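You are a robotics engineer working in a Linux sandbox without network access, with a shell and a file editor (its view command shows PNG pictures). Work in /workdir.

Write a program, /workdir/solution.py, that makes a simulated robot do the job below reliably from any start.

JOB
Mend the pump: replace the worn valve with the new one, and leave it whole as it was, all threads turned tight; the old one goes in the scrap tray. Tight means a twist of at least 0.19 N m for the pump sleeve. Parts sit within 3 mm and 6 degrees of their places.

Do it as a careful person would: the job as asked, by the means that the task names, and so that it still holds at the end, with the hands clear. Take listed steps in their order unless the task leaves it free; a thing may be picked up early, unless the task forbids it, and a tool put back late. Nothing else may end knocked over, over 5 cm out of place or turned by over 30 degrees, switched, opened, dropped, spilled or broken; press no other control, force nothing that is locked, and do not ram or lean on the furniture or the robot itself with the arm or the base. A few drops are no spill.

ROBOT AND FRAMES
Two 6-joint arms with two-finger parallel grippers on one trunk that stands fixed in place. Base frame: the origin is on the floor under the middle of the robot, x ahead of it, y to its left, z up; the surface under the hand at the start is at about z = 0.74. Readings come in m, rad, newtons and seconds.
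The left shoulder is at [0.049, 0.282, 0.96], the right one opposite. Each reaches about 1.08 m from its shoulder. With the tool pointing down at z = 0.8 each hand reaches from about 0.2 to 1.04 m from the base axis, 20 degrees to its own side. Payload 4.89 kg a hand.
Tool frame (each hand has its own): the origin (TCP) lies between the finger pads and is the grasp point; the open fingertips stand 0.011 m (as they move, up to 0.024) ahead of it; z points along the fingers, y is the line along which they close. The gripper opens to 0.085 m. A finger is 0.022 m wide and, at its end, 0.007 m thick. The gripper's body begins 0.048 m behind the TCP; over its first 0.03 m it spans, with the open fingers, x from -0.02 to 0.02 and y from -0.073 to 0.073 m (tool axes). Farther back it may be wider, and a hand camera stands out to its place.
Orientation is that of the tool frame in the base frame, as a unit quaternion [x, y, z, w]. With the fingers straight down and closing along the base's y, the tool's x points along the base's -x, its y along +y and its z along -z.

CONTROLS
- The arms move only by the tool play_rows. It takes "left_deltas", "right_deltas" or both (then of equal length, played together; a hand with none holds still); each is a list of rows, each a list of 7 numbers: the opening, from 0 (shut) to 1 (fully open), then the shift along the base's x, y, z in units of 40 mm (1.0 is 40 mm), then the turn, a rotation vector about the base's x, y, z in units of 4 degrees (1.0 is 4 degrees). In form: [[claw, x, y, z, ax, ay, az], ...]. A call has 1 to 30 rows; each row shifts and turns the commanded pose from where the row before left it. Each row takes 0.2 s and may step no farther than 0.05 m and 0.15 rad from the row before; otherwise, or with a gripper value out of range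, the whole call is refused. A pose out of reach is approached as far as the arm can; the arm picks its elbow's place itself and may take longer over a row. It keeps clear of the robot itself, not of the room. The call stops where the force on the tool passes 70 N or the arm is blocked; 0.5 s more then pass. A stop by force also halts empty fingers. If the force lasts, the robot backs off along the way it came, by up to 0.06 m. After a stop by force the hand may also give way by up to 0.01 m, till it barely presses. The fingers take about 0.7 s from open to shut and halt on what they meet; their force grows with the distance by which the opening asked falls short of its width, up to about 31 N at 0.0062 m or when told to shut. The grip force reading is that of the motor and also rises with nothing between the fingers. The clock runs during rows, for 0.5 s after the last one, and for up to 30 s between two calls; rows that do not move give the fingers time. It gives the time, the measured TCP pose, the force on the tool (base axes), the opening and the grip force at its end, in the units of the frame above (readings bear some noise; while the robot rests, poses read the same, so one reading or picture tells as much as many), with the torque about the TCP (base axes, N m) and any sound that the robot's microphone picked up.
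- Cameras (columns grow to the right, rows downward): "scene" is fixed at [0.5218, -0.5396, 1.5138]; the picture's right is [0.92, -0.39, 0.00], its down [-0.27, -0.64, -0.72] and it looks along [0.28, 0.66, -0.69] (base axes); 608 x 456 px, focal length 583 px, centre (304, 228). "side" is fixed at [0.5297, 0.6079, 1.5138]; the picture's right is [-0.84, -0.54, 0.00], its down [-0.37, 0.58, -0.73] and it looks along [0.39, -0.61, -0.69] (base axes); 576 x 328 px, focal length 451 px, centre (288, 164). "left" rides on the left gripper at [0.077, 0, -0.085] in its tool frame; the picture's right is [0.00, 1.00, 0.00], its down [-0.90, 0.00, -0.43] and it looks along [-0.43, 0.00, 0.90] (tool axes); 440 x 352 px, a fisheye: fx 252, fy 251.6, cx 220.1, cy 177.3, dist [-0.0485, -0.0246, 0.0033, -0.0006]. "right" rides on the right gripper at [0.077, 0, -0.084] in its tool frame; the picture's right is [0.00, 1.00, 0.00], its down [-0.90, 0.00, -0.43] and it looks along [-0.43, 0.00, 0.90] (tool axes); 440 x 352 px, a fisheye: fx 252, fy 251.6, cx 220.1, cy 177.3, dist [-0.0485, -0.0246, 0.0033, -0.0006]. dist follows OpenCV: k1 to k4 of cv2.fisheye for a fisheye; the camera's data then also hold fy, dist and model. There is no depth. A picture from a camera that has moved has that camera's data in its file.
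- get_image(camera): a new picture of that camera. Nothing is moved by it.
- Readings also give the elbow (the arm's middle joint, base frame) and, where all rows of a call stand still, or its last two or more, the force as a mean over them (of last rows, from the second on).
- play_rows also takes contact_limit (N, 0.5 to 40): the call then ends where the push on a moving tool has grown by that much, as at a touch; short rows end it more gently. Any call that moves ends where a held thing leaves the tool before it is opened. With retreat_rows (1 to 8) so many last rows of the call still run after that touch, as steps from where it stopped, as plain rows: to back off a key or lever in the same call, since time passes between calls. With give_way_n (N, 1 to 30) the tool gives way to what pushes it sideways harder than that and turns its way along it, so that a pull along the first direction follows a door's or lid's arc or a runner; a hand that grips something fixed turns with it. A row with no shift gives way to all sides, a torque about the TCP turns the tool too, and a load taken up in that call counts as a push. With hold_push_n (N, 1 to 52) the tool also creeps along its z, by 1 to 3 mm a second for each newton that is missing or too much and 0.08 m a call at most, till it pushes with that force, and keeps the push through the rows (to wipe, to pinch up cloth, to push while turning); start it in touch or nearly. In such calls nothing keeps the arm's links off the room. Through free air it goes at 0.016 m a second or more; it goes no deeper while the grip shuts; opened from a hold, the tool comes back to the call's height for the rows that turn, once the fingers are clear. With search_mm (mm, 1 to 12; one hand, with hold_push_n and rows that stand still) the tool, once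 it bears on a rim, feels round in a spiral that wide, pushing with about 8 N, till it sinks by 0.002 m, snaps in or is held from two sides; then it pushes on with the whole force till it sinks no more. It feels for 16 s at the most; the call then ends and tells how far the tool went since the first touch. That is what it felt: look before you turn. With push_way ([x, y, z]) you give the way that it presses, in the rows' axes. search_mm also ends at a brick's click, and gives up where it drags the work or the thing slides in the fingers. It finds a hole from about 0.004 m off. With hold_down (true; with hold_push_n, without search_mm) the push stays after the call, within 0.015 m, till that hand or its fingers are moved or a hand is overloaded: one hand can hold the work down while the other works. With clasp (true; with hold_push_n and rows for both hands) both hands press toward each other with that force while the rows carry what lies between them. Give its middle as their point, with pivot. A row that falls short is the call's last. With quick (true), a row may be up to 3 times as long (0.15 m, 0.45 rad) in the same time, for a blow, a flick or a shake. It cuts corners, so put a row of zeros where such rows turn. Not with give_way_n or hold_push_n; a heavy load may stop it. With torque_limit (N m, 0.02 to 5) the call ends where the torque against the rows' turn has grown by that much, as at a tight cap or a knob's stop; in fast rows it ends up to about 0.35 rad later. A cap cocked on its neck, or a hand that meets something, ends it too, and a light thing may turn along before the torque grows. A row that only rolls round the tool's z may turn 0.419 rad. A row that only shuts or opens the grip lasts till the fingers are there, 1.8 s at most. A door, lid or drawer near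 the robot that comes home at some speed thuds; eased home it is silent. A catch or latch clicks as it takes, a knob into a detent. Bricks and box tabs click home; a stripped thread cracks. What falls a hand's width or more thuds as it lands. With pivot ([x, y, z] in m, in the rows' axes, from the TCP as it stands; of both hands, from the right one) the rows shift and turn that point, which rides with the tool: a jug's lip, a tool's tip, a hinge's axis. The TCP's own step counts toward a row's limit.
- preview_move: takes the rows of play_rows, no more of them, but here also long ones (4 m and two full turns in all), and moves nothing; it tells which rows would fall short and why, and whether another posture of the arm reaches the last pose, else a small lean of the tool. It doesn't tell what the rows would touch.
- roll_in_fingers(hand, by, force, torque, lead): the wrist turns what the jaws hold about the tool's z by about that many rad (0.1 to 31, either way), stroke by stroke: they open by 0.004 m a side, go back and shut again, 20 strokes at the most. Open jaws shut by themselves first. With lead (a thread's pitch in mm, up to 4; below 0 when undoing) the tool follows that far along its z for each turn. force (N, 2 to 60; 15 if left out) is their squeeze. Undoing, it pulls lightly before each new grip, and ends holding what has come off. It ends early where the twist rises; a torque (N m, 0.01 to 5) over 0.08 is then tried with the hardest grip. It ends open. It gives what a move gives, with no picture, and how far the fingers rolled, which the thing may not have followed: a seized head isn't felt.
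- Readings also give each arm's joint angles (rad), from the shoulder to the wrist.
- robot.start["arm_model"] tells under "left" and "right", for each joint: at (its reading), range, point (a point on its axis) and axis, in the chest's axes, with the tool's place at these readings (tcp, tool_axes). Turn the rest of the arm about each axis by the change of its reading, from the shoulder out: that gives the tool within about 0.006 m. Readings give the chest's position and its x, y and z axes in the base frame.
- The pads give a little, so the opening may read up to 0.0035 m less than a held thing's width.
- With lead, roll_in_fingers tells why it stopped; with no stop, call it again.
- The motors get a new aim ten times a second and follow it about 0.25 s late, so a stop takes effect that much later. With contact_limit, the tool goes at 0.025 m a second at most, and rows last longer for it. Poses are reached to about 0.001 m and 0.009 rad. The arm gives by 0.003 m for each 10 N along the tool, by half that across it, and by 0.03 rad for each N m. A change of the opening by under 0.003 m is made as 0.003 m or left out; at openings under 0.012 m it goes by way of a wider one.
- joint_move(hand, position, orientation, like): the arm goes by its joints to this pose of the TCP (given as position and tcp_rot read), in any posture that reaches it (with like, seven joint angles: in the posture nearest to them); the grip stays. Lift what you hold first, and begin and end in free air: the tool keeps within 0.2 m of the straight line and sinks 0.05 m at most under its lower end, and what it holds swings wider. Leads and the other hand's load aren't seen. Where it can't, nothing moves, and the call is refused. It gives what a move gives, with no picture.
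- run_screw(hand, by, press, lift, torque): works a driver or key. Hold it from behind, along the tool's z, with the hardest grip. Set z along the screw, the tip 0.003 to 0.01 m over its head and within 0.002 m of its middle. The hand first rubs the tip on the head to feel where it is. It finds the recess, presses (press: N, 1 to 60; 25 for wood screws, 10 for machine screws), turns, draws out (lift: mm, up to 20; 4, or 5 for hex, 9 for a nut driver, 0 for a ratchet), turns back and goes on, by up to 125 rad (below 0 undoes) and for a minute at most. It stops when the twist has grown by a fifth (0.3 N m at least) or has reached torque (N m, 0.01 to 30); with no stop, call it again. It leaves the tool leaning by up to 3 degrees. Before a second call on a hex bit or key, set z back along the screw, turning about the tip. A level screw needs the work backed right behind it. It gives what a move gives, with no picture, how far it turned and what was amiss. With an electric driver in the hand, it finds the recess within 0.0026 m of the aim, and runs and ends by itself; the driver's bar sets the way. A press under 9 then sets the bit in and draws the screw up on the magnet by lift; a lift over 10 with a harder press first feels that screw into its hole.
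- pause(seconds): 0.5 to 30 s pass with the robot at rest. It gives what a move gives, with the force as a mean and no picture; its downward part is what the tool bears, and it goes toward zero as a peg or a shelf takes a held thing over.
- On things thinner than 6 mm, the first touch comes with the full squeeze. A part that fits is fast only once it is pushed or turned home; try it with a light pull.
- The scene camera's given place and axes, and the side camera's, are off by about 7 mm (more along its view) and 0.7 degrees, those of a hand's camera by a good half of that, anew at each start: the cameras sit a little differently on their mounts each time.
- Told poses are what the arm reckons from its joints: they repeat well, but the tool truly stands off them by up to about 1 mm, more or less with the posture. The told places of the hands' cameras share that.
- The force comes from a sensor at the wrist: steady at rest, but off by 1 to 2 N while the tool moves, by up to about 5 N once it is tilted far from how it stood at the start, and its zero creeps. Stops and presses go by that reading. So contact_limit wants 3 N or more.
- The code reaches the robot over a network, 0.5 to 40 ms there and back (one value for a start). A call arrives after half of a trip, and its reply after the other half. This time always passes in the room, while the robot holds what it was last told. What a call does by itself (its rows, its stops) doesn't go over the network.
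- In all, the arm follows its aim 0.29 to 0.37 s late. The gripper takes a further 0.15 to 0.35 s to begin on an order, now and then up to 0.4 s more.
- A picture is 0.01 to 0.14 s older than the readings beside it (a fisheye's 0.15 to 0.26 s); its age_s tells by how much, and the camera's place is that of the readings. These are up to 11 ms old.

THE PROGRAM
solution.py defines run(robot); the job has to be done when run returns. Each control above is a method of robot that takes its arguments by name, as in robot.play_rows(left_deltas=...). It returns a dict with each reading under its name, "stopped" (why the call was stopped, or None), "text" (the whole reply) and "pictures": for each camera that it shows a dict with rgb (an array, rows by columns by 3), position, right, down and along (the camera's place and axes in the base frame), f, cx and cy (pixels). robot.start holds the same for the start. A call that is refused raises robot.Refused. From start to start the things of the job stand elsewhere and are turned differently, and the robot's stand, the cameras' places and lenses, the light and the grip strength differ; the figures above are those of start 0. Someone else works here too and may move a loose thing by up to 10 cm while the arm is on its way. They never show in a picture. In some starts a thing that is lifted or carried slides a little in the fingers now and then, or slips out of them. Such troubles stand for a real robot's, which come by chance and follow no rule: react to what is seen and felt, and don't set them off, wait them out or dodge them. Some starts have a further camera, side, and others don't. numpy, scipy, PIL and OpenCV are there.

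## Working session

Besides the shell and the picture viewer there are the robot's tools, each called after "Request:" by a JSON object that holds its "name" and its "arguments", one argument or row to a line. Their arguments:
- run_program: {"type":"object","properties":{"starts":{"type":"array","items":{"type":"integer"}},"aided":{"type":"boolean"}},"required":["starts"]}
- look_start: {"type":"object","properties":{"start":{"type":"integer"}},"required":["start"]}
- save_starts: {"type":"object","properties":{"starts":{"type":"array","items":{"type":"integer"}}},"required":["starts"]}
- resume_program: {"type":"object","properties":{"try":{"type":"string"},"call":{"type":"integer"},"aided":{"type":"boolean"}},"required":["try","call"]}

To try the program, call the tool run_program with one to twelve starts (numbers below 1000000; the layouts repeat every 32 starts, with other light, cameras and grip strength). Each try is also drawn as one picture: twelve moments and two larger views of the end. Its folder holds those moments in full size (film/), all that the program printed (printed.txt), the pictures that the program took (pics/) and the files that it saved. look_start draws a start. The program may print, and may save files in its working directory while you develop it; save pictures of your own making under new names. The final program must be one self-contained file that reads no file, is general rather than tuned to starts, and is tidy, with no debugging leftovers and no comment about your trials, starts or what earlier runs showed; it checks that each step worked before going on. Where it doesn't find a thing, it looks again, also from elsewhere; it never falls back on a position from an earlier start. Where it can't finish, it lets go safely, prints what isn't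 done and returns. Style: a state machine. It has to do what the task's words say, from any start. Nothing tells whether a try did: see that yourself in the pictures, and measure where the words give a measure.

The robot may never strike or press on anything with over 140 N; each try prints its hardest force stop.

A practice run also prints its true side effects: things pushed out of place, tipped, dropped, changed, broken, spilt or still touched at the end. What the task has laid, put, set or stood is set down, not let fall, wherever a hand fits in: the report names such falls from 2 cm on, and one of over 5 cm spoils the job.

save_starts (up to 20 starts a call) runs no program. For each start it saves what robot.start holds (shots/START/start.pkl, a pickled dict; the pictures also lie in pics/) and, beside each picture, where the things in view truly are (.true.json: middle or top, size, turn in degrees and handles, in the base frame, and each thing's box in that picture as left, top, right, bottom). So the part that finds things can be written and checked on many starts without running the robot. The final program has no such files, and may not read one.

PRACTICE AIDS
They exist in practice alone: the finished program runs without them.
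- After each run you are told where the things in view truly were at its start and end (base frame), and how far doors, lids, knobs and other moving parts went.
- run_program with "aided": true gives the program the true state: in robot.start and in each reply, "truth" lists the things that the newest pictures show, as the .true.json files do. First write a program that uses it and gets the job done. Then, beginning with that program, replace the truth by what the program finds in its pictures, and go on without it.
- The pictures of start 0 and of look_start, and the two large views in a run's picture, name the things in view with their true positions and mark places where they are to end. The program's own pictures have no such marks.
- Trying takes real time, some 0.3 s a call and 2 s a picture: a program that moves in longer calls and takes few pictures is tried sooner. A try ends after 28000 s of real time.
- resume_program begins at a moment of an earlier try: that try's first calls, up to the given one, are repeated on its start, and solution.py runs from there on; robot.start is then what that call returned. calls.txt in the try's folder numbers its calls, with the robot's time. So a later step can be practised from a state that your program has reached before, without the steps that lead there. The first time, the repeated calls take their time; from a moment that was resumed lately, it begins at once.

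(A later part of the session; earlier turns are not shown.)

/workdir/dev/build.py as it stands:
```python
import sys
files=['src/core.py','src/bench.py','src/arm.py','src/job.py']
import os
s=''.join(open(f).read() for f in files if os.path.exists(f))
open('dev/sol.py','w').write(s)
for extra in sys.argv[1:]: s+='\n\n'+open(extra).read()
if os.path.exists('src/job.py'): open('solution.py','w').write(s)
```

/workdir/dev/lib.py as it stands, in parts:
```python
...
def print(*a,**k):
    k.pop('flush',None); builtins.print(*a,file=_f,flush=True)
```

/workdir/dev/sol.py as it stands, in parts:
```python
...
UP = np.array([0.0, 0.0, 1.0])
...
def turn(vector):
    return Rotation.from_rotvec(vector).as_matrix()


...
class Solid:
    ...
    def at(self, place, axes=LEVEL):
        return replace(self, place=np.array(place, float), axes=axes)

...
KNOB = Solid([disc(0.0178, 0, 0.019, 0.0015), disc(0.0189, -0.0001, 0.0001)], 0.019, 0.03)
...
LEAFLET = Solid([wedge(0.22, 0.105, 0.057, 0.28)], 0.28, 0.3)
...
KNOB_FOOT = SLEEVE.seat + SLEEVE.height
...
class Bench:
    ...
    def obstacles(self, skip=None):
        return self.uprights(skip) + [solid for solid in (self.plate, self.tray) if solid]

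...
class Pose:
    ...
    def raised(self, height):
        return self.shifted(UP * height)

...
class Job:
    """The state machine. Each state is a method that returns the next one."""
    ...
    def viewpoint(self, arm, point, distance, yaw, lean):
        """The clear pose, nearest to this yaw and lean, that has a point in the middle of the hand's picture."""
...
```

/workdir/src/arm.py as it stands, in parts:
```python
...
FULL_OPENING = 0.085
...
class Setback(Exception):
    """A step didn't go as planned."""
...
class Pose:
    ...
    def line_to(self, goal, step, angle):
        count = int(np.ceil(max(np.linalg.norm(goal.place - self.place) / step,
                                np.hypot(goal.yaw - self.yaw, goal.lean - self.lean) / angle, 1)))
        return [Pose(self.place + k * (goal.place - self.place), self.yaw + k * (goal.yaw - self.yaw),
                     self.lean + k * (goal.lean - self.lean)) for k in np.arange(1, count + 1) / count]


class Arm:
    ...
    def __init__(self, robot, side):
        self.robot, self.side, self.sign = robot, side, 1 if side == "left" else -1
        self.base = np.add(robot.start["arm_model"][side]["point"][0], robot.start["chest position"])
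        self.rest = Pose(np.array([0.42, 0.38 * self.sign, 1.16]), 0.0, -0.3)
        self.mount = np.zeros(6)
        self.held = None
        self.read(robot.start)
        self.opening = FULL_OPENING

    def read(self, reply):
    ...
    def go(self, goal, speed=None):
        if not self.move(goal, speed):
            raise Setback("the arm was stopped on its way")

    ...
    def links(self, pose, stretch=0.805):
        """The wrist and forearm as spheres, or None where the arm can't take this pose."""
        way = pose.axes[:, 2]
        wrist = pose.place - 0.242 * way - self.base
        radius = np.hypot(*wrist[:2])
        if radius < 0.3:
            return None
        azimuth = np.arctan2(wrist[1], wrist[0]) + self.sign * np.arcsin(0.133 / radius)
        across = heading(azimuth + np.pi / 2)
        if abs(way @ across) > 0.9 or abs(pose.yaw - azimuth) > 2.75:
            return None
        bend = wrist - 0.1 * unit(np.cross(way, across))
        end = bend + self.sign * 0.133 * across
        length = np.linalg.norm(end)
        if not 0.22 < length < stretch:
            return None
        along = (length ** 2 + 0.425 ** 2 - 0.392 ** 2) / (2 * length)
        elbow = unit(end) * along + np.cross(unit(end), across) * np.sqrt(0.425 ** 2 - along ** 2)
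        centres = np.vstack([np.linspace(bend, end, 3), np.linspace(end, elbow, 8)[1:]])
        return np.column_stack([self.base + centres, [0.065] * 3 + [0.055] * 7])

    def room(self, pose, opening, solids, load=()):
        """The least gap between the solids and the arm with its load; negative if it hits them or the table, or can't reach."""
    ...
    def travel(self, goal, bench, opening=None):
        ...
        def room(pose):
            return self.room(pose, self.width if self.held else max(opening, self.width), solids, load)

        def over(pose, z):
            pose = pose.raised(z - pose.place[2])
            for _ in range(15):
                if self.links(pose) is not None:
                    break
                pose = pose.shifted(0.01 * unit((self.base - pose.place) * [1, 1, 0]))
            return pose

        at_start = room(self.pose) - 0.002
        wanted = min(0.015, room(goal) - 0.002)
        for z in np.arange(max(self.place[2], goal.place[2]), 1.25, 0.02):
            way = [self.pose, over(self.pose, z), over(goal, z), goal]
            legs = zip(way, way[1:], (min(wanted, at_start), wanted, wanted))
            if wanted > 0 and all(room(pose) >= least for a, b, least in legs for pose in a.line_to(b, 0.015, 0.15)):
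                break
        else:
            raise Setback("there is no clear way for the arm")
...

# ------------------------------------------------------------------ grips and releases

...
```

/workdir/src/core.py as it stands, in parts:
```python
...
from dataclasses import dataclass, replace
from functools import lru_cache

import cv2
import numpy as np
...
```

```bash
        return self.inspect if self.tight else self.tighten

    def destination(self, arm, in_hand, width, goal):
        """The hand's pose for leaving the part at a goal, or None if this hold doesn't allow it."""
        bench, part = self.bench, self.part
        if goal == "pump":
            return release_pose(arm, bench, part, in_hand, width, [bench.seated(part).place]) if arm is self.main_arm else None
        if goal == "tray":
            spots = [bench.tray.place + UP * TRAY_FLOOR + near * unit((arm.base - bench.tray.place) * [1, 1, 0]) for near in (0, 0.015)]
        else:
            spots = bench.free_spots(self.main_arm, part)[:5]
        if goal == "on its side":
            return release_pose(arm, bench, part, in_hand, width, spots, part.lying_tilt, (0.0, 0.25))
        return release_pose(arm, bench, part, in_hand, width, spots, 0.0, (0.0, 0.17, 0.33))

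    def plan(self, solid, leans=LEANS):
        """An arm and a grip that bring the part to its goal or, failing that, nearer to it."""
        part = self.part
        goals = [self.goal] + ["aside"] * (self.goal != "aside") + ["on its side"] * (not solid.standing)
        arms = sorted(self.arms, key=lambda arm: arm is not self.main_arm)
        choices = [(arm, goal) for arm in arms for goal in goals]
        if self.goal == "tray" and solid.standing and apart(solid.place, self.main_arm.base) < 0.85:
            choices.sort(key=lambda choice: choice[1] != "tray")
        for arm, goal in choices:
            tried = set()
            for grip in grips(arm, self.bench, part, solid, leans):
                in_hand = solid.at((solid.place - grip.place) @ grip.axes, grip.axes.T @ solid.axes)
                pitch = round(np.arctan2(in_hand.axis[0], in_hand.axis[2]), 2)
                if pitch not in tried and self.destination(arm, in_hand, part.hold(solid)[1], goal):
                    self.use(arm)
                    self.next_stop = goal
                    return grip
                tried.add(pitch)
        raise Setback(f"no grip on the {part.name} is in reach")

    # ---- taking

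    def take_off(self):
        """Lift the topmost part out of the pump, unscrewing it first if it is the sleeve."""
        bench, part = self.bench, self.part
        solid = bench.seated(part)
        grip = self.plan(solid, [0.0] if part is SLEEVE else LEANS)
        arm = self.arm
        arm.travel(grip.raised(HOVER), bench, part.width + 0.025)
        self.look()
        if not arm.move(grip, 0.025, contact_limit=2 * TOUCH) or not arm.take(part, solid):
            raise Setback(f"the {part.name} couldn't be gripped in the pump")
        if part is SLEEVE:
            self.unscrew(grip)
        self.misfit = False
        bench.stack.pop()
        self.last_seen[part] = bench.pump
        foot = (arm.place + arm.axes @ arm.in_hand.place)[2]
        lifted = Pose(np.array([*grip.place[:2], arm.place[2] + bench.stack_top() + 0.018 - foot]), arm.pose.yaw, grip.lean)
        arm.go(lifted, 0.05)
        return self.set_down

    def unscrew(self, grip):
        arm = self.arm
        self.tight = False
        if not any("come off" in arm.roll(-20, 1.0) for _ in range(2)) or abs(arm.width - SLEEVE.width) > 0.003:
            raise Setback("the sleeve didn't come off its thread")
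        arm.opening = 0.0
        arm.note_hold(SLEEVE, SLEEVE.solid.at(self.bench.seated(SLEEVE).place + UP * THREAD_LENGTH))

    def pick_up(self):
        """Take a loose part, looking on the way down and before the grip, since it may get moved."""
        bench, part = self.bench, self.part
        planned = bench.loose[part]
        grip = self.plan(planned)
        arm = self.arm
        arm.travel(grip.raised(HOVER), bench, part.hold(planned)[1] + 0.025)
        for height, slack in ((HOVER, 0.006), (0, 0.003)):
            if not height and not arm.move(grip, 0.025, contact_limit=2 * TOUCH):
                self.forget(part)
                raise Setback(f"the hand met something on its way to the {part.name}")
            if not bench.track(self.look(), part):
                self.forget(part)
                return self.recover
            found = bench.loose[part]
            if apart(found.middle, planned.middle) > slack:
                return self.recover
            grip, planned = grip.shifted((found.middle - planned.middle) * [1, 1, 0]), found
        self.forget(part)
        if not arm.take(part, found):
            raise Setback(f"the fingers missed the {part.name}")
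        arm.go(arm.pose.raised(0.03), 0.05)
        return self.put_in if self.next_stop == "pump" else self.set_down

    # ---- leaving

    def set_down(self):
        """Set the held part on the table or in the tray, by feel, and see that it stays there."""
        bench, part, arm = self.bench, self.part, self.arm
        pose = self.destination(arm, arm.in_hand, arm.held_width, self.next_stop)
        if not pose:
            raise Setback(f"there is no place for the {part.name}")
        arm.travel(pose.raised(HOVER), bench)
        if self.next_stop == "tray" and not self.tray_waits(pose):
            return self.set_down
        arm.go(pose.raised(0.025))
        touch = arm.feel_down(pose, 0.01)
        if touch is None or touch > 0.015:
            if touch is not None:
                bench.avoid.append(pose.place + pose.axes @ arm.in_hand.middle)
            raise Setback(f"the {part.name} didn't meet the ground where it should")
        spot = pose.place + pose.axes @ arm.in_hand.middle
        spot[2] = bench.ground_height(spot)
        arm.release()
        bench.loose[part] = part.resting(spot)
        arm.go(arm.pose.raised(HOVER))
        if self.next_stop == "on its side" or not bench.track(self.look(), part):
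            self.forget(part)
        elif part is WORN:
            self.scrapped = bench.in_tray(bench.loose[part].middle, 0.005)
        return self.choose

    def tray_waits(self, pose):
        """Look for the tray from over it; tell whether the held part would still land well inside."""
        bench, arm = self.bench, self.arm
        if not bench.find_tray(self.look()) and not bench.find_tray(self.look_at(bench.tray.place, 0.3)):
            raise Setback("the tray isn't to be seen")
        return bench.in_tray(pose.place + pose.axes @ arm.in_hand.middle, 0.02) and apart(arm.place, pose.place) < 0.005

    def put_in(self):
        """Lower the held part into the pump until it bears on its seat."""
        bench, part, arm = self.bench, self.part, self.arm
        pose = self.destination(arm, arm.in_hand, arm.held_width, "pump")
        if not pose:
            raise Setback(f"the {part.name} can't be brought into the pump as it is held")
        entry = bench.stack_top() - bench.seated(part).place[2]
        if part is SLEEVE:
            pose, entry = pose.raised(THREAD_LENGTH), entry - THREAD_LENGTH
        arm.travel(pose.raised(entry + 0.02), bench)
        for offset in [np.zeros(3), *ring(0.001, 0, 4), *ring(0.002, 0, 8)]:
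            arm.go(pose.shifted(offset + UP * (entry + 0.006)), 0.03)
            touch = arm.feel_down(pose.shifted(offset))
            if touch is not None and touch < 0.005:
                break
        else:
            arm.go(pose.raised(entry + 0.02), 0.03)
            raise Setback(f"the {part.name} doesn't go into the pump")
        bench.stack.append(part)
        if part is SLEEVE:
            return self.screw_on
        arm.release()
        arm.go(arm.pose.raised(HOVER))
        return self.check_seat

    def screw_on(self):
        """Turn the sleeve down its thread until the twist rises."""
        arm = self.arm
        if not any("twist" in arm.roll(20, TIGHTENING_TWIST) for _ in range(2)):
            self.trouble = "the sleeve doesn't take its thread"
        arm.release()
        arm.go(arm.pose.raised(HOVER))
        return self.check_seat

    # ---- checking

    def check_seat(self):
        """Feel the top of the part that was just put in; one that stands proud comes out again."""
        bench, part, arm = self.bench, self.part, self.arm
        top = bench.seated(part).place + UP * (part.height + fingertip(part.rim))
        yaw = next((yaw for yaw in YAWS if arm.room(Pose(top + UP * 0.03, yaw), part.rim, bench.obstacles()) > 0.005), 0.0)
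        pose = Pose(top, yaw)
        arm.travel(pose.raised(0.035), bench, part.rim)
        arm.set_opening(part.rim)
        touch = arm.feel_down(pose, 0.004)
        arm.go(pose.raised(HOVER))
        if touch is None:
            self.last_seen[bench.stack.pop()] = bench.pump
        self.misfit = touch is not None and touch > 0.002
        return self.choose

    def tighten(self):
        """Prove the thread: the sleeve has to stand a twist well over the one asked for without turning on."""
        bench = self.bench
        self.use(self.main_arm)
        arm, solid = self.arm, bench.seated(SLEEVE)
        grip = next(grips(arm, bench, SLEEVE, solid, [0.0]), None)
        if not grip:
            raise Setback("the sleeve is out of reach")
        arm.travel(grip.raised(HOVER), bench, FULL_OPENING)
        if not arm.move(grip, 0.025, contact_limit=2 * TOUCH):
            raise Setback("the hand met something on its way to the sleeve")
        arm.wait()
        slack = arm.twist
        arm.set_opening(0)
        for _ in range(12):
            arm.play([[0, 0, 0, 0, 0, -0.2]] * 2 + [np.zeros(6)] * 2)
            if arm.twist - slack > TIGHTENING_TWIST:
                self.tight = True
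                break
        arm.release()
        if not self.tight:
            arm.roll(20, TIGHTENING_TWIST)
            arm.release()
        arm.go(arm.pose.raised(HOVER))
        return self.choose

    def inspect(self):
        """See that the worn valve still lies in the tray, then take the hands away."""
        bench = self.bench
        self.part = WORN
        view = self.look_at(bench.tray.place, 0.22)
        bench.find_tray(view)
        if not bench.track(view, WORN) or not bench.in_tray(bench.loose[WORN].middle, 0):
            self.forget(WORN)
            return self.choose
        self.use(None)
        print("The pump is mended: the new valve is in, the sleeve is tight and the worn valve lies in the tray.")
        return None

    # ---- setbacks

    def recover(self):
        """Get the hand clear, with what it may still hold set aside, and think again."""
        arm = self.arm
        if self.bench.plate is None:
            return self.survey
        arm.wait()
        if arm.held:
            arm.go(arm.pose.raised(0.03), 0.05)
            self.next_stop = "aside"
            return self.set_down
        if self.part not in self.bench.stack and self.part not in self.bench.loose and arm.opening == 0:
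            self.last_seen[self.part] = arm.place
        arm.release()
        if arm.place[2] < 0.95:
            arm.move(arm.pose.raised(HOVER))
        return self.choose

    def give_up(self):
        """Let go safely, take the hands away and tell what is left undone."""
        try:
            if self.arm and self.arm.held:
                self.arm.move(self.arm.pose.raised(TABLE_Z - self.arm.place[2]), 0.02, contact_limit=TOUCH)
                self.arm.release()
                self.arm.move(self.arm.pose.raised(HOVER))
            self.use(None)
        except (Setback, self.robot.Refused):
            pass
        missing = [part.name for part in ASSEMBLY if part not in self.bench.stack]
        undone = ["the worn valve isn't in the tray"] * (not self.scrapped) + [f"the {name} isn't in the pump" for name in missing]
        undone += ["the sleeve isn't proven tight"] * (not self.tight)
        print(f"Stopped, because {self.trouble}. Not done: {'; '.join(undone) or 'the last look'}.")
        return None


def run(robot):
    Job(robot).run()
E
python3 - <<'E'
s=open('/workdir/src/bench.py').read()
s=s.replace("def find_furniture(self, views):","def find_furniture(self, views, keep_pump=False):").replace("            self.pump = body.place\n            poses = candidates(ring(0.03, 0, 4), 0.025","            self.pump = self.pump if keep_pump else body.place\n            poses = candidates(ring(0.03, 0, 4), 0.025")
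s=s.replace("        self.loose = {}\n","        self.loose, self.avoid = {}, []\n").replace("        chosen = []\n","        chosen = list(self.avoid)\n").replace("if len(chosen) == 12:","if len(chosen) == len(self.avoid) + 5:").replace("        return chosen\n","        return chosen[len(self.avoid):]\n")
open('/workdir/src/bench.py','w').write(s)
E
cat > dev/trace.py <<'E'
# ---- development tracing (not part of the final program)
import pickle, time, traceback
_log = open('log.txt', 'w'); _LOG = []; _T = {}
def L(*a): _log.write(' '.join(str(x) for x in a) + '\n'); _log.flush()
def mm(v): return np.round(np.asarray(v, float) * 1000, 1).tolist()
def _wrap(cls, name, after):
    f = getattr(cls, name)
    def g(self, *a, **k):
        try: r = f(self, *a, **k)
        except Exception as e:
            L('  !!', name, repr(e)); raise
        after(self, r, *a, **k); return r
    g.__name__ = name; setattr(cls, name, g)
def _state(name):
    f = getattr(Job, name)
    def g(self):
        _T['job'] = self; _T['state'] = name
        if name != 'choose': L('== %s %s %s t=%.0f call %d' % (name, self.part and self.part.name, self.goal, _T.get('t', 0), _T.get('n', 0)))
        try: return f(self)
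        except Exception as e:
            L('  !!', repr(e))
            if not isinstance(e, Setback): L(traceback.format_exc())
            raise
    g.__name__ = name; setattr(Job, name, g)
for _n in 'survey measure search choose take_off pick_up set_down put_in screw_on check_seat tighten inspect recover give_up probe_pump reseat'.split():
    if hasattr(Job, _n): _state(_n)
def _truth(name):
    t = _T.get(name); return t and t['centre']
class _Robot:
    def __init__(s, r): s._r = r; s.start = r.start; s.Refused = r.Refused
    def __getattr__(s, n):
        def call(**k):
            _T['n'] = _T.get('n', 0) + 1
            r = getattr(s._r, n)(**k)
            _T['t'] = r.get('time_s', _T.get('t', 0)); _T['reply'] = r
            for t in r.get('truth', []):
                if 'centre' in t: _T[t['name']] = t
            if r.get('stopped') and 'as much as was asked' not in r['stopped']: L('   stop:', n, r['stopped'][:150])
            snd = [x for x in ('thud', 'click', 'crack') if x in r.get('text', '')]
            if snd: L('   sound', snd)
            if n == 'get_image':
                j = _T.get('job'); a = j and next((a for a in j.arms if a.side == k['camera']), None)
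                _LOG.append(dict(state=_T.get('state'), part=j and j.part and j.part.name, cam=r['pictures'][k['camera']], truth=r.get('truth'), n=_T['n'],
                                 arm=a and dict(place=a.place, axes=a.axes, width=a.width, mount=a.mount)))
            return r
        return call
def _cmp(s, name):
    t = _truth(name)
    return 'at %s tilt %.0f az %.0f' % (np.round(s.middle, 4).tolist(), np.degrees(s.tilt), np.degrees(s.azimuth)) + (' err %s truetilt %s' % (mm(s.middle - t), _T[name]['tilt']) if t else '')
_wrap(Bench, 'measure_pump', lambda b, r, v, a: L('   pump', r, np.round(b.pump, 4), 'mount', mm(a.mount), 'err', _truth('pump sleeve') and mm(b.pump - _truth('pump sleeve'))[:2]))
_wrap(Bench, 'track', lambda b, r, v, p: L('   track', r, _cmp(b.loose[p], p.name)))
_wrap(Bench, 'identify', lambda b, r, v, p, m: L('   identify', r, np.round(m, 3), r and _cmp(b.loose[p], p.name)))
_wrap(Bench, 'find_tray', lambda b, r, v: L('   tray', r, np.round(b.tray.place, 3), _truth('scrap tray')))
_wrap(Bench, 'find_furniture', lambda b, r, *a, **k: L('   furniture', b.pump, b.tray and np.round(b.tray.place, 3), b.leaflet and (np.round(b.leaflet.place, 3), round(np.degrees(np.arctan2(b.leaflet.axes[1, 0], b.leaflet.axes[0, 0])))), _truth('pump leaflet')))
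_wrap(Job, 'plan', lambda j, r, *a: L('   plan', j.arm.side, j.next_stop, np.round(r.place, 3), 'yaw %.0f lean %.0f' % (np.degrees(r.yaw), np.degrees(r.lean))))
_wrap(Arm, 'take', lambda a, r, p, s: L('   take', r, a.width, r and mm(a.in_hand.place), 'y', mm((s.place - a.place) @ a.axes)[1]))
_wrap(Arm, 'feel_down', lambda a, r, p, *x: L('   feel', r if r is None else mm(r), 'off', mm(a.place - p.place)[:2], 'F', _T['reply'][a.side + '_wrist_force'], 'w', a.width, 'yaw %.0f lean %.0f' % (np.degrees(p.yaw), np.degrees(p.lean)), _truth(_T['job'].part.name)))
_wrap(Arm, 'roll', lambda a, r, *x: L('   roll', np.round(a.place, 4), 'yaw %.0f' % np.degrees(a.pose.yaw), a.width))
_run = run
def run(robot):
    t = time.time()
    try: _run(_Robot(robot))
    finally:
        L('END t=%.0f calls %d real %.0f' % (_T.get('t', 0), _T.get('n', 0), time.time() - t)); pickle.dump(_LOG, open('log.pkl', 'wb'))
E
python3 dev/build.py dev/trace.py && python3 -c "
import sys; sys.path[:0]=['dev']; import sol" && wc -l dev/sol.py
```

```text
1260 dev/sol.py
```

Request:
{"name": "run_program", "arguments": {
  "starts": [0,18,10],
  "aided": true
}}

```text
start 0: the program ran to its end; ended at 99 s after 80 calls; force stops 0; side effects: none; picture: runs/010_start0/film.png
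truly, at the start (base frame, m): new valve middle [0.954, 0.072, 0.757], turned 80.0 degrees; pump plunger middle [0.79, 0.1, 0.875], turned -90.0 degrees; pump sleeve middle [0.79, 0.1, 0.842], turned -90.0 degrees; scrap tray top [0.724, -0.129, 0.744], turned -38.0 degrees; scrap tray middle [0.724, -0.129, 0.751], turned -38.0 degrees
truly, at the end (base frame, m): new valve middle [0.954, 0.072, 0.757], turned 80.0 degrees; pump plunger middle [0.79, 0.1, 0.875], turned -90.0 degrees; pump sleeve middle [0.79, 0.1, 0.842], turned -90.0 degrees; scrap tray top [0.724, -0.129, 0.744], turned -38.0 degrees
Stopped, because there is no clear way for the arm. Not done: the worn valve isn't in the tray; the new valve isn't in the pump; the sleeve isn't proven tight.

start 18: the program ran to its end; ended at 93 s after 80 calls; force stops 0; side effects: none; picture: runs/010_start18/film.png
truly, at the start (base frame, m): new valve middle [0.739, -0.224, 0.757], turned 111.0 degrees; pump plunger middle [0.81, -0.3, 0.875], turned 90.0 degrees; pump sleeve middle [0.81, -0.3, 0.842], turned 90.0 degrees; scrap tray top [0.846, -0.124, 0.744], turned 102.0 degrees; pump leaflet middle [0.583, -0.326, 0.873], turned 92.0 degrees
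truly, at the end (base frame, m): new valve middle [0.739, -0.224, 0.757], turned 111.0 degrees; pump plunger middle [0.81, -0.3, 0.875], turned 90.0 degrees; pump sleeve middle [0.81, -0.3, 0.842], turned 90.0 degrees; scrap tray top [0.846, -0.124, 0.744], turned 102.0 degrees; pump leaflet middle [0.583, -0.326, 0.873], turned 92.0 degrees
Stopped, because there is no clear way for the arm. Not done: the worn valve isn't in the tray; the new valve isn't in the pump; the sleeve isn't proven tight.

start 10: the program ran to its end; ended at 95 s after 80 calls; force stops 0; side effects: none; picture: runs/010_start10/film.png
truly, at the start (base frame, m): new valve middle [0.799, -0.006, 0.757], turned 128.0 degrees; pump plunger middle [0.89, 0.15, 0.875], turned -90.0 degrees; pump sleeve middle [0.89, 0.15, 0.842], turned -90.0 degrees; scrap tray top [0.93, -0.158, 0.744], turned -83.0 degrees
truly, at the end (base frame, m): new valve middle [0.799, -0.006, 0.757], turned 128.0 degrees; pump plunger middle [0.89, 0.15, 0.875], turned -90.0 degrees; pump sleeve middle [0.89, 0.15, 0.842], turned -90.0 degrees; scrap tray top [0.93, -0.158, 0.744], turned -83.0 degrees
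Stopped, because there is no clear way for the arm. Not done: the worn valve isn't in the tray; the new valve isn't in the pump; the sleeve isn't proven tight.
```

```bash
cd /workdir && head -24 runs/010_start0/log.txt; head -12 runs/010_start18/log.txt;  head -12 runs/010_start10/log.txt; wc -l src/*.py
```

```text
== survey None None t=0 call 0
   furniture [0.788  0.1045 0.74  ] [ 0.722 -0.134  0.74 ] (array([1.141, 0.138, 0.74 ]), -84) None
== measure None None t=8 call 10
  !! Setback('there is no clear way for the arm')
== recover None None t=8 call 10
== survey None None t=8 call 10
   furniture [0.7865 0.103  0.74  ] [ 0.722 -0.131  0.74 ] (array([1.141, 0.138, 0.74 ]), -84) None
== measure None None t=19 call 20
  !! Setback('there is no clear way for the arm')
== recover None None t=19 call 20
== survey None None t=19 call 20
   furniture [0.788 0.106 0.74 ] [ 0.722 -0.131  0.74 ] (array([1.141, 0.138, 0.74 ]), -84) None
== measure None None t=29 call 30
  !! Setback('there is no clear way for the arm')
== recover None None t=29 call 30
== survey None None t=29 call 30
   furniture [0.791  0.1045 0.74  ] [ 0.722 -0.131  0.74 ] (array([1.141, 0.138, 0.74 ]), -84) None
== measure None None t=42 call 40
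  !! Setback('there is no clear way for the arm')
== recover None None t=42 call 40
== survey None None t=42 call 40
   furniture [0.7865 0.1045 0.74  ] [ 0.722 -0.131  0.74 ] (array([1.141, 0.138, 0.74 ]), -84) None
== measure None None t=54 call 50
  !! Setback('there is no clear way for the arm')
== survey None None t=0 call 0
   furniture [ 0.815 -0.293  0.74 ] [ 0.85  -0.125  0.74 ] (array([ 0.586, -0.327,  0.74 ]), 91) [0.583, -0.326, 0.873]
== measure None None t=9 call 10
  !! Setback('there is no clear way for the arm')
== recover None None t=9 call 10
== survey None None t=9 call 10
   furniture [ 0.815 -0.293  0.74 ] [ 0.85  -0.125  0.74 ] (array([ 0.586, -0.327,  0.74 ]), 91) [0.583, -0.326, 0.873]
== measure None None t=17 call 20
  !! Setback('there is no clear way for the arm')
== recover None None t=17 call 20
== survey None None t=17 call 20
   furniture [ 0.815 -0.293  0.74 ] [ 0.85  -0.125  0.74 ] (array([ 0.586, -0.324,  0.74 ]), 92) [0.583, -0.326, 0.873]
== survey None None t=0 call 0
   furniture [0.8915 0.1495 0.74  ] [ 0.928 -0.153  0.74 ] (array([1.175, 0.164, 0.74 ]), -97) None
== measure None None t=9 call 10
  !! Setback('there is no clear way for the arm')
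== recover None None t=9 call 10
== survey None None t=9 call 10
   furniture [0.893 0.151 0.74 ] [ 0.928 -0.153  0.74 ] (array([1.175, 0.164, 0.74 ]), -97) None
== measure None None t=17 call 20
  !! Setback('there is no clear way for the arm')
== recover None None t=17 call 20
== survey None None t=17 call 20
   furniture [0.893 0.151 0.74 ] [ 0.928 -0.153  0.74 ] (array([1.175, 0.164, 0.74 ]), -97) None
  256 src/arm.py
  207 src/bench.py
  386 src/core.py
  411 src/job.py
 1260 total
```

```bash
cd /workdir && python3 - <<'E'
s=open('src/arm.py').read()
s=s.replace("if radius < 0.3:","if radius < 0.22:").replace("[0.42, 0.38 * self.sign, 1.16]","[0.45, 0.38 * self.sign, 1.16]")
a=s.index("        at_start = room(self.pose)"); b=s.index("# ------------------------------------------------------------------ grips")
s=s[:a]+'''        def clear(way):
            leasts = [min(wanted, room(self.pose) - 0.002)] + [wanted] * 2 if len(way) > 2 else [wanted]
            return all(room(pose) >= least for a, b, least in zip(way, way[1:], leasts) for pose in a.line_to(b, 0.015, 0.15))

        wanted = max(min(0.015, room(goal) - 0.002), 0)
        heights = np.arange(max(self.place[2], goal.place[2]), 1.25, 0.02)
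        ways = chain([[self.pose, goal]], ([self.pose, over(self.pose, z), over(goal, z), goal] for z in heights))
        way = next(filter(clear, ways), None)
        if way is None:
            raise Setback("there is no clear way for the arm")
        if len(way) > 2:
            self.go(way.pop(1))
        if not self.held:
            self.opening = min(opening, FULL_OPENING)
        for pose in way[1:]:
            self.go(pose)


'''+s[b:]
open('src/arm.py','w').write(s)
s=open('src/core.py').read()
s=s.replace("from functools import lru_cache\n","from functools import lru_cache\nfrom itertools import chain\n")
open('src/core.py','w').write(s)
E
python3 dev/build.py dev/trace.py
```

```text
(no output)
```

Request:
{"name": "run_program", "arguments": {
  "starts": [0,18,10],
  "aided": true
}}

```text
start 0: the program ran to its end; ended at 895 s after 458 calls; force stops 0; side effects: none; picture: runs/011_start0/film.png
truly, at the start (base frame, m): new valve middle [0.954, 0.072, 0.757], turned 80.0 degrees; pump plunger middle [0.79, 0.1, 0.875], turned -90.0 degrees; pump sleeve middle [0.79, 0.1, 0.842], turned -90.0 degrees; scrap tray top [0.724, -0.129, 0.744], turned -38.0 degrees; scrap tray middle [0.724, -0.129, 0.751], turned -38.0 degrees
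truly, at the end (base frame, m): new valve middle [0.79, 0.099, 0.828], turned 110.0 degrees; pump plunger middle [0.79, 0.099, 0.875], turned -99.0 degrees; pump sleeve middle [0.79, 0.1, 0.842], turned -87.0 degrees; worn valve middle [0.722, -0.132, 0.761], turned -90.0 degrees; scrap tray top [0.724, -0.129, 0.744], turned -38.0 degrees
Stopped, because the step 'tighten' kept failing. Not done: the sleeve isn't proven tight.

start 18: the program ran to its end; ended at 63 s after 48 calls; force stops 0; side effects: none; picture: runs/011_start18/film.png
truly, at the start (base frame, m): new valve middle [0.739, -0.224, 0.757], turned 111.0 degrees; pump plunger middle [0.81, -0.3, 0.875], turned 90.0 degrees; pump sleeve middle [0.81, -0.3, 0.842], turned 90.0 degrees; scrap tray top [0.846, -0.124, 0.744], turned 102.0 degrees; pump leaflet middle [0.583, -0.326, 0.873], turned 92.0 degrees
truly, at the end (base frame, m): new valve middle [0.739, -0.224, 0.757], turned 111.0 degrees; pump plunger middle [0.81, -0.3, 0.875], turned 90.0 degrees; pump sleeve middle [0.81, -0.3, 0.842], turned 90.0 degrees; scrap tray top [0.846, -0.124, 0.744], turned 102.0 degrees; pump leaflet middle [0.583, -0.326, 0.873], turned 92.0 degrees
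Stopped, because the arm fell short of its aim. Not done: the worn valve isn't in the tray; the new valve isn't in the pump; the sleeve isn't proven tight.

start 10: the program ran to its end; ended at 954 s after 503 calls; force stops 0; side effects: none; picture: runs/011_start10/film.png
truly, at the start (base frame, m): new valve middle [0.799, -0.006, 0.757], turned 128.0 degrees; pump plunger middle [0.89, 0.15, 0.875], turned -90.0 degrees; pump sleeve middle [0.89, 0.15, 0.842], turned -90.0 degrees; scrap tray top [0.93, -0.158, 0.744], turned -83.0 degrees
truly, at the end (base frame, m): new valve middle [0.889, 0.15, 0.828], turned 128.0 degrees; pump plunger middle [0.89, 0.15, 0.875], turned -90.0 degrees; pump sleeve middle [0.89, 0.15, 0.842], turned -90.0 degrees; worn valve middle [0.914, -0.145, 0.761], turned -119.0 degrees; scrap tray top [0.93, -0.158, 0.744], turned -83.0 degrees
Stopped, because the step 'tighten' kept failing. Not done: the sleeve isn't proven tight.
```

```bash
cd /workdir && head -100 runs/011_start0/log.txt | cut -c1-170; tail -1 runs/011_*/log.txt
```

```text
== survey None None t=0 call 0
   furniture [0.7895 0.106  0.74  ] [ 0.722 -0.131  0.74 ] (array([1.138, 0.141, 0.74 ]), -85) None
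== measure None None t=8 call 10
   pump True [0.7904 0.099  0.74  ] mount [-2.8, 1.9, 1.4, 0.3, -2.5, -2.7] err [0.4, -1.0]
   furniture [0.79040499 0.0990138  0.74      ] [ 0.722 -0.131  0.74 ] (array([1.134, 0.138, 0.74 ]), -85) [1.133, 0.139, 0.873]
== search new valve None t=32 call 25
   identify True [0.963 0.068 0.751] at [0.9557, 0.0715, 0.757] tilt 0 az -180 err [1.7, -0.5, 0.0] truetilt 0
== take_off pump sleeve aside t=43 call 34
   plan left aside [0.79  0.099 0.861] yaw 0 lean 0
   take True 0.0559 [-0.4, -0.0, 50.0] y -0.8
   stop: roll_in_fingers it has come off its thread and is still held
   roll [0.79   0.1002 0.8741] yaw 139 0.0559
== set_down pump sleeve aside t=123 call 42
   feel -5.8 off [0.3, 0.3] F [0.6, -0.4, 0.7] w 0.0559 yaw 0 lean -0 [0.651, 0.1, 0.771]
   track True at [0.6508, 0.0999, 0.771] tilt 0 az -180 err [-0.2, -0.1, -0.0] truetilt 0
== take_off pump plunger aside t=143 call 54
   plan left aside [0.79  0.099 0.896] yaw 0 lean 0
   take True 0.0365 [-0.2, -0.0, 37.7] y -0.5
== set_down pump plunger aside t=153 call 61
   feel -0.9 off [0.0, 0.3] F [0.3, 0.1, 0.8] w 0.036 yaw 0 lean 0 [0.79, 0.26, 0.757]
   track True at [0.7898, 0.2596, 0.757] tilt 0 az -180 err [-0.2, -0.4, 0.0] truetilt 0
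== take_off pump bellows aside t=169 call 73
   plan left aside [0.79  0.099 0.861] yaw 0 lean 0
   take True 0.0379 [0.3, -0.0, 42.4] y -0.3
== set_down pump bellows aside t=182 call 82
   feel 0.1 off [0.0, -0.1] F [0.7, -0.1, 0.7] w 0.0379 yaw 0 lean 0 [0.67, 0.22, 0.763]
   track True at [0.6713, 0.2195, 0.763] tilt 0 az -0 err [1.3, -0.5, 0.0] truetilt 0
== take_off valve guide aside t=197 call 94
   plan left aside [0.79  0.099 0.853] yaw 0 lean 0
   take True 0.0209 [-0.4, -0.0, 38.2] y -0.1
== set_down valve guide aside t=208 call 101
   feel 0.1 off [0.0, -0.2] F [0.6, -0.2, 0.5] w 0.0209 yaw 0 lean 0 [0.629, -0.01, 0.754]
   track True at [0.6308, -0.0107, 0.754] tilt 0 az 180 err [1.8, -0.7, -0.0] truetilt 0
== take_off worn valve tray t=224 call 113
   plan left tray [0.79  0.099 0.855] yaw 0 lean 0
   take True 0.0101 [1.1, 0.0, 43.5] y 0.6
== set_down worn valve tray t=235 call 120
   tray True [ 0.724 -0.131  0.74 ] [0.724, -0.129, 0.751]
   feel -0.7 off [0.3, -0.5] F [0.8, -0.2, 1.2] w 0.0101 yaw 0 lean 0 [0.722, -0.132, 0.761]
   track True at [0.7232, -0.1322, 0.761] tilt 0 az -180 err [1.2, -0.2, -0.0] truetilt 0
== pick_up new valve pump t=252 call 134
   plan left aside [0.95  0.075 0.783] yaw -30 lean -20
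   track True at [0.9557, 0.0711, 0.757] tilt 0 az -180 err [1.7, -0.9, 0.0] truetilt 0
   track True at [0.9562, 0.0707, 0.757] tilt 0 az 0 err [2.2, -1.3, 0.0] truetilt 0
   take True 0.0101 [8.4, 0.0, 42.4] y 1.2
== set_down new valve pump t=266 call 145
   feel -0.4 off [-0.2, -0.0] F [0.9, -1.1, 0.8] w 0.0101 yaw 0 lean -20 [0.578, 0.18, 0.757]
   track True at [0.5792, 0.1793, 0.757] tilt 0 az -180 err [1.2, -0.7, 0.0] truetilt 0
== pick_up new valve pump t=285 call 157
   plan left pump [0.579 0.179 0.784] yaw 0 lean 0
   track True at [0.5788, 0.1792, 0.757] tilt 0 az -180 err [0.8, -0.8, 0.0] truetilt 0
   track True at [0.5791, 0.1792, 0.757] tilt 0 az -180 err [1.1, -0.8, 0.0] truetilt 0
   take True 0.0101 [0.2, -0.0, 43.0] y -0.7
== put_in new valve pump t=296 call 166
   feel -0.1 off [0.6, 0.2] F [0.5, -0.3, 1.5] w 0.0101 yaw 0 lean -0 [0.789, 0.099, 0.828]
== check_seat new valve pump t=311 call 176
   feel -1.2 off [-0.2, -0.1] F [-0.7, 0.1, 2.4] w 0.0 yaw 0 lean 0 [0.789, 0.1, 0.827]
== pick_up valve guide pump t=320 call 181
   plan left pump [ 0.631 -0.011  0.778] yaw 0 lean 0
   track True at [0.6311, -0.0106, 0.754] tilt 0 az 180 err [2.1, -0.6, -0.0] truetilt 0
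   track True at [0.6315, -0.0106, 0.754] tilt 0 az -0 err [2.5, -0.6, -0.0] truetilt 0
   take True 0.0209 [-0.4, 0.0, 38.6] y 0.2
== put_in valve guide pump t=332 call 190
   feel 11.8 off [0.8, 0.6] F [0.0, -0.2, 0.4] w 0.0209 yaw 0 lean -0 [0.789, 0.099, 0.841]
   feel -0.0 off [-0.2, 0.4] F [0.8, -0.4, 1.4] w 0.0209 yaw 0 lean -0 [0.789, 0.099, 0.829]
== check_seat valve guide pump t=353 call 203
   feel 0.2 off [0.5, 0.6] F [0.2, 0.0, 2.2] w 0.0149 yaw 0 lean 0 [0.789, 0.099, 0.829]
== pick_up pump bellows pump t=361 call 208
   plan left pump [0.671 0.22  0.783] yaw 0 lean 0
   track True at [0.6709, 0.2194, 0.763] tilt 0 az -0 err [0.9, -0.6, 0.0] truetilt 0
   track True at [0.671, 0.2191, 0.763] tilt 0 az -0 err [1.0, -0.9, 0.0] truetilt 0
   take True 0.0379 [-0.1, -0.0, 43.2] y -0.5
== put_in pump bellows pump t=372 call 217
   feel 0.2 off [0.1, 0.3] F [0.3, -0.4, 1.5] w 0.0379 yaw 0 lean 0 [0.789, 0.099, 0.842]
== check_seat pump bellows pump t=387 call 227
   feel 0.4 off [-0.0, -0.5] F [0.5, -0.2, 1.7] w 0.024 yaw 0 lean 0 [0.79, 0.099, 0.842]
== pick_up pump plunger pump t=395 call 232
   plan left pump [0.79  0.26  0.778] yaw 0 lean 0
   track True at [0.7903, 0.2592, 0.757] tilt 0 az 0 err [0.3, -0.8, 0.0] truetilt 0
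   track True at [0.7899, 0.2593, 0.757] tilt 0 az -0 err [-0.1, -0.7, -0.0] truetilt 0
   take True 0.036 [0.3, 0.0, 37.5] y 0.5
== put_in pump plunger pump t=407 call 241
   feel 0.1 off [0.5, -0.0] F [0.5, -0.3, 1.5] w 0.036 yaw 0 lean -0 [0.791, 0.099, 0.875]
== check_seat pump plunger pump t=421 call 250
   feel 0.8 off [0.5, -0.1] F [0.1, -0.2, 2.2] w 0.0139 yaw 0 lean 0 [0.791, 0.099, 0.875]
== pick_up pump sleeve pump t=429 call 255
   plan left pump [0.651 0.1   0.79 ] yaw 0 lean 0
   track True at [0.6512, 0.0999, 0.771] tilt 0 az 180 err [0.2, -0.1, -0.0] truetilt 0
   track True at [0.6514, 0.1002, 0.771] tilt 0 az 180 err [0.4, 0.2, -0.0] truetilt 0
   take True 0.0559 [-0.4, 0.0, 50.1] y 0.6
== put_in pump sleeve pump t=441 call 264
   feel 0.8 off [0.3, 0.8] F [0.5, -0.1, 1.4] w 0.0559 yaw 0 lean -0 [0.79, 0.1, 0.848]
== screw_on pump sleeve pump t=455 call 272
   stop: roll_in_fingers the twist at the wrist rose to the torque asked for
   roll [0.7904 0.0996 0.8639] yaw -21 0.0701
== check_seat pump sleeve pump t=523 call 276
   feel 0.8 off [0.2, 0.3] F [0.0, -0.3, 2.5] w 0.0437 yaw 0 lean 0 [0.79, 0.1, 0.842]
== tighten pump sleeve None t=531 call 281
   stop: roll_in_fingers the twist at the wrist rose to the torque asked for
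   roll [0.7898 0.1    0.8611] yaw -27 0.0691tail: option used in invalid context -- 1
```

```bash
cd /workdir && cut -c1-170 runs/011_start18/log.txt; grep -c . runs/011_start18/calls.txt; tail -22 runs/011_start18/calls.txt | cut -c1-220; sed -n 285,300p runs/011_start0/calls.txt | cut -c1-200; grep -A3 -E "== (put_in|check_seat)" runs/011_start10/log.txt | grep feel | cut -c1-120
```

```text
== survey None None t=0 call 0
   furniture [ 0.815 -0.293  0.74 ] [ 0.85  -0.125  0.74 ] (array([ 0.586, -0.327,  0.74 ]), 92) [0.583, -0.326, 0.873]
== measure None None t=9 call 10
  !! Setback('there is no clear way for the arm')
== recover None None t=18 call 16
== survey None None t=18 call 16
  !! Setback('the arm fell short of its aim')
== recover None None t=28 call 21
== survey None None t=28 call 21
  !! Setback('the arm fell short of its aim')
== recover None None t=34 call 25
== survey None None t=34 call 25
  !! Setback('the arm fell short of its aim')
== recover None None t=40 call 30
== survey None None t=40 call 30
  !! Setback('the arm fell short of its aim')
== recover None None t=45 call 34
== survey None None t=45 call 34
  !! Setback('the arm fell short of its aim')
== recover None None t=49 call 38
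== survey None None t=49 call 38
  !! Setback('the arm fell short of its aim')
== recover None None t=54 call 42
== survey None None t=54 call 42
  !! Setback('the arm fell short of its aim')
== recover None None t=60 call 47
== give_up None None t=60 call 47
END t=62 calls 48 real 36
48
27 37.6 s play_rows
28 38.5 s play_rows
29 39.3 s play_rows
30 40.1 s play_rows
31 41.0 s play_rows
32 43.1 s play_rows
33 43.9 s play_rows
34 44.8 s play_rows
35 45.6 s play_rows
36 47.5 s play_rows
37 48.3 s play_rows
38 49.2 s play_rows
39 50.0 s play_rows
40 52.1 s play_rows
41 52.9 s play_rows
42 53.8 s play_rows
43 54.6 s play_rows
44 57.9 s play_rows
45 58.7 s play_rows
46 59.6 s play_rows
47 60.5 s play_rows
48 62.5 s play_rows
285 538.8 s play_rows
286 540.2 s play_rows
287 541.7 s play_rows
288 543.2 s play_rows
289 544.7 s play_rows
290 546.2 s play_rows
291 547.7 s play_rows
292 549.2 s play_rows
293 550.7 s play_rows
294 552.2 s play_rows
295 553.7 s play_rows
296 555.1 s play_rows
297 556.6 s play_rows
298 558.5 s play_rows
299 559.4 s play_rows
300 573.0 s roll_in_fingers
   feel 0.0 off [-0.0, 0.3] F [0.0, 0.4, 1.2] w 0.01 yaw 0 lean 0 [0.889, 0.15, 0.828]
   feel -0.8 off [0.3, 0.3] F [-0.1, -0.2, 0.9] w 0.0 yaw 0 lean 0 [0.889, 0.15, 0.828]
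   feel 12.0 off [1.2, -0.1] F [0.8, 1.4, -0.6] w 0.0208 yaw 0 lean 0 [0.889, 0.15, 0.841]
   feel 11.6 off [0.6, 0.3] F [0.5, 0.9, -0.8] w 0.0208 yaw 0 lean 0 [0.889, 0.15, 0.841]
   feel 13.9 off [0.0, 0.2] F [-0.3, 0.3, 1.2] w 0.0208 yaw 0 lean 0 [0.887, 0.151, 0.843]
   feel 0.2 off [0.3, 0.1] F [-0.4, 0.2, 0.9] w 0.0148 yaw 0 lean 0 [0.889, 0.15, 0.829]
   feel 0.3 off [0.4, -0.2] F [0.3, 0.6, 0.2] w 0.038 yaw 0 lean 0 [0.89, 0.15, 0.842]
   feel 0.3 off [0.2, 0.5] F [0.1, -0.5, 0.6] w 0.0236 yaw 0 lean 0 [0.889, 0.15, 0.842]
   feel 0.1 off [0.3, -0.1] F [0.1, 0.3, 0.6] w 0.0364 yaw 0 lean -0 [0.89, 0.15, 0.875]
   feel 0.7 off [-0.1, -0.5] F [-0.1, 0.0, 1.0] w 0.0144 yaw 0 lean 0 [0.89, 0.15, 0.875]
   feel 0.4 off [0.3, 0.1] F [-0.1, 0.4, -0.1] w 0.056 yaw 0 lean -0 [0.89, 0.15, 0.848]
   feel 1.0 off [-0.3, 0.4] F [0.1, -0.1, 0.5] w 0.0432 yaw 0 lean 0 [0.89, 0.15, 0.842]
```

View /workdir/runs/011_start18/film.png

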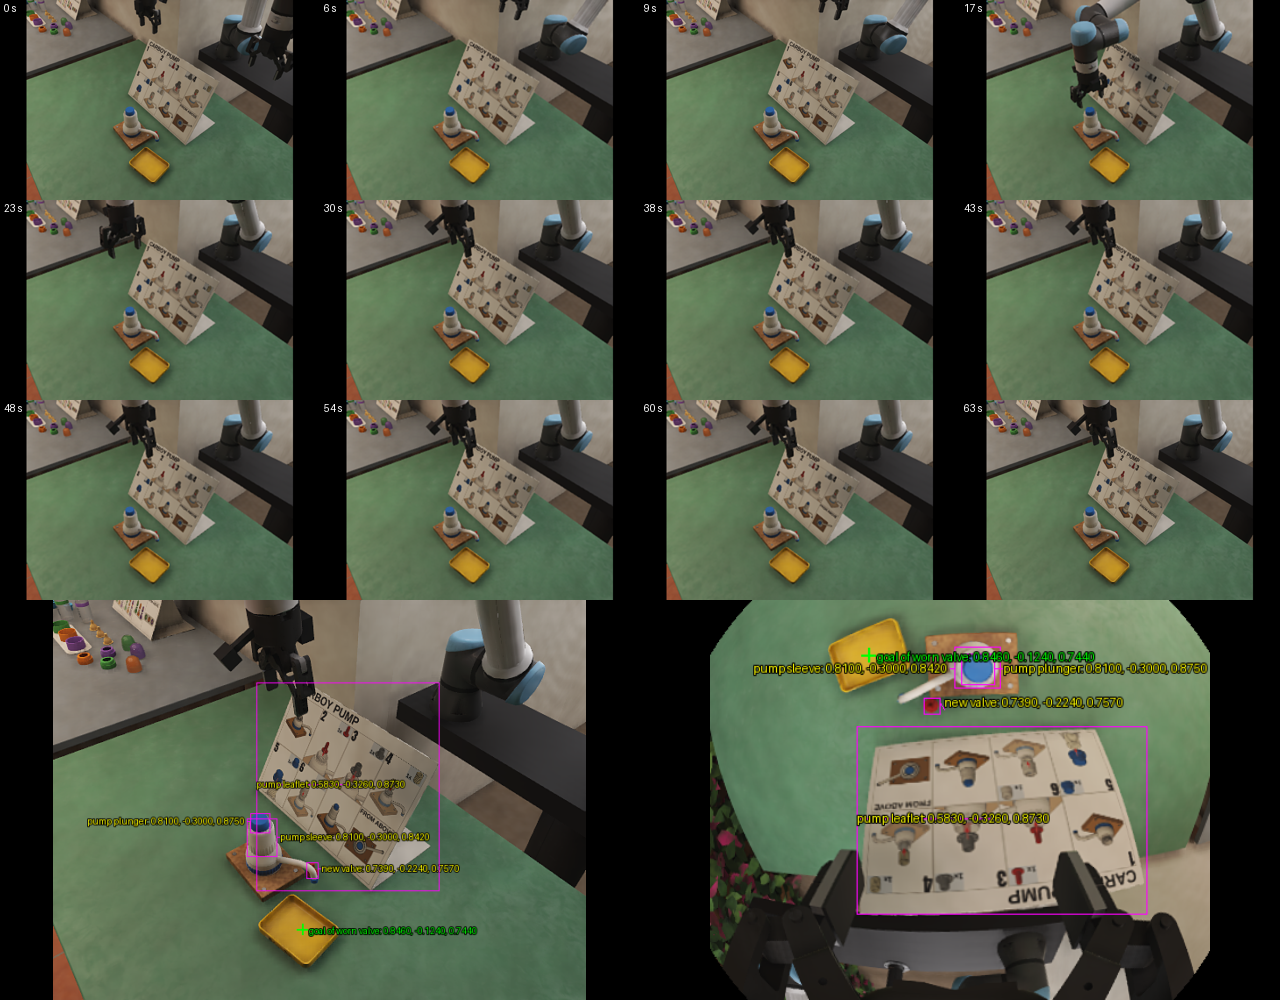

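```bash
cd /workdir && cat > dev/t_plan.py <<'E'
import sys,pickle,time,glob,json; sys.path[:0]=['dev']
from sol import *
from types import SimpleNamespace as NS
S=pickle.load(open('shots/18/start.pkl','rb'))
robot=NS(start=S,Refused=KeyError); j=Job(robot); b=j.bench
b.pump=np.array([.81,-.3,.74]); b.leaflet=LEAFLET.at([.586,-.327,.74],turn(UP*np.radians(92))); a=j.arms[1]
knob=UP*(KNOB_FOOT+KNOB.height)
P=[j.viewpoint(a,b.pump+knob,d,y,l) for d,y,l in ((.25,0,0),(.15,1.6,0),(.15,0,-.3),(.15,-1.6,0),(.15,0,0))]
for p in P: print(np.round(p.place,3),round(p.yaw,2),round(p.lean,2),a.room(p,.085,b.obstacles()))
for z in (0.93,0.97,1.01,1.05):
    print(z,[round(a.room(p,.085,b.obstacles()),3) for p in P[1].raised(z-P[1].place[2]).line_to(P[2].raised(z-P[2].place[2]),.015,.15)])
E
python3 dev/t_plan.py; sed -n 11,22p runs/011_start18/calls.txt; python3 - <<'E'
import pickle,numpy as np
L=pickle.load(open('/workdir/runs/011_start18/log.pkl','rb'))
for l in L: print(l['state'],l['n'],l['arm'] and (l['arm']['place'],np.round(l['arm']['axes'],2).tolist()))
E
```

```text
[ 0.78  -0.3    1.032] 0.0 0.0 0.06256241281647593
[ 0.81  -0.288  0.942] 1.57 0.0 0.023290998487211438
[ 0.805 -0.3    0.943] 0.0 -0.35 0.02512192186628847
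[ 0.81  -0.312  0.942] -1.57 0.0 0.025061907526528072
[ 0.822 -0.3    0.942] 0.0 0.0 0.029013126881818667
0.93 [np.float64(0.021), np.float64(0.025), np.float64(0.031), np.float64(0.034), np.float64(0.034), np.float64(0.027), np.float64(0.019), np.float64(0.014), np.float64(0.021), np.float64(0.025), np.float64(0.021)]
0.97 [np.float64(0.029), np.float64(0.034), np.float64(0.04), np.float64(0.048), np.float64(0.043), np.float64(0.035), np.float64(0.027), np.float64(0.025), np.float64(0.031), np.float64(0.036), np.float64(0.033)]
1.01 [np.float64(0.036), np.float64(0.041), np.float64(0.048), np.float64(0.055), np.float64(0.053), np.float64(0.045), np.float64(0.036), np.float64(0.034), np.float64(0.041), np.float64(0.046), np.float64(0.045)]
1.05 [np.float64(0.041), np.float64(0.046), np.float64(0.053), np.float64(0.061), np.float64(0.063), np.float64(0.055), np.float64(0.046), np.float64(0.041), np.float64(0.049), np.float64(0.055), np.float64(0.057)]
11 12.2 s play_rows
12 13.2 s play_rows
13 13.2 s get_image
14 16.9 s play_rows
15 18.0 s play_rows
16 18.0 s get_image
17 18.9 s play_rows
18 21.6 s play_rows
19 23.5 s play_rows
20 27.1 s play_rows
21 28.0 s play_rows
22 29.7 s play_rows
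survey 6 (array([0.4496, 0.3798, 1.1598]), [[-0.96, 0.0, 0.3], [0.0, 1.0, -0.0], [-0.3, 0.0, -0.96]])
survey 8 (array([ 0.45  , -0.3803,  1.1592]), [[-0.96, 0.0, 0.29], [0.0, 1.0, 0.0], [-0.29, 0.0, -0.96]])
survey 9 None
survey 10 None
measure 13 (array([ 0.7845, -0.2935,  1.0323]), [[-1.0, 0.0, 0.01], [-0.0, 1.0, -0.0], [-0.01, -0.0, -1.0]])
measure 16 (array([ 0.8025, -0.2966,  0.9425]), [[0.0, -1.0, -0.0], [-1.0, -0.0, -0.0], [-0.0, 0.0, -1.0]])
```

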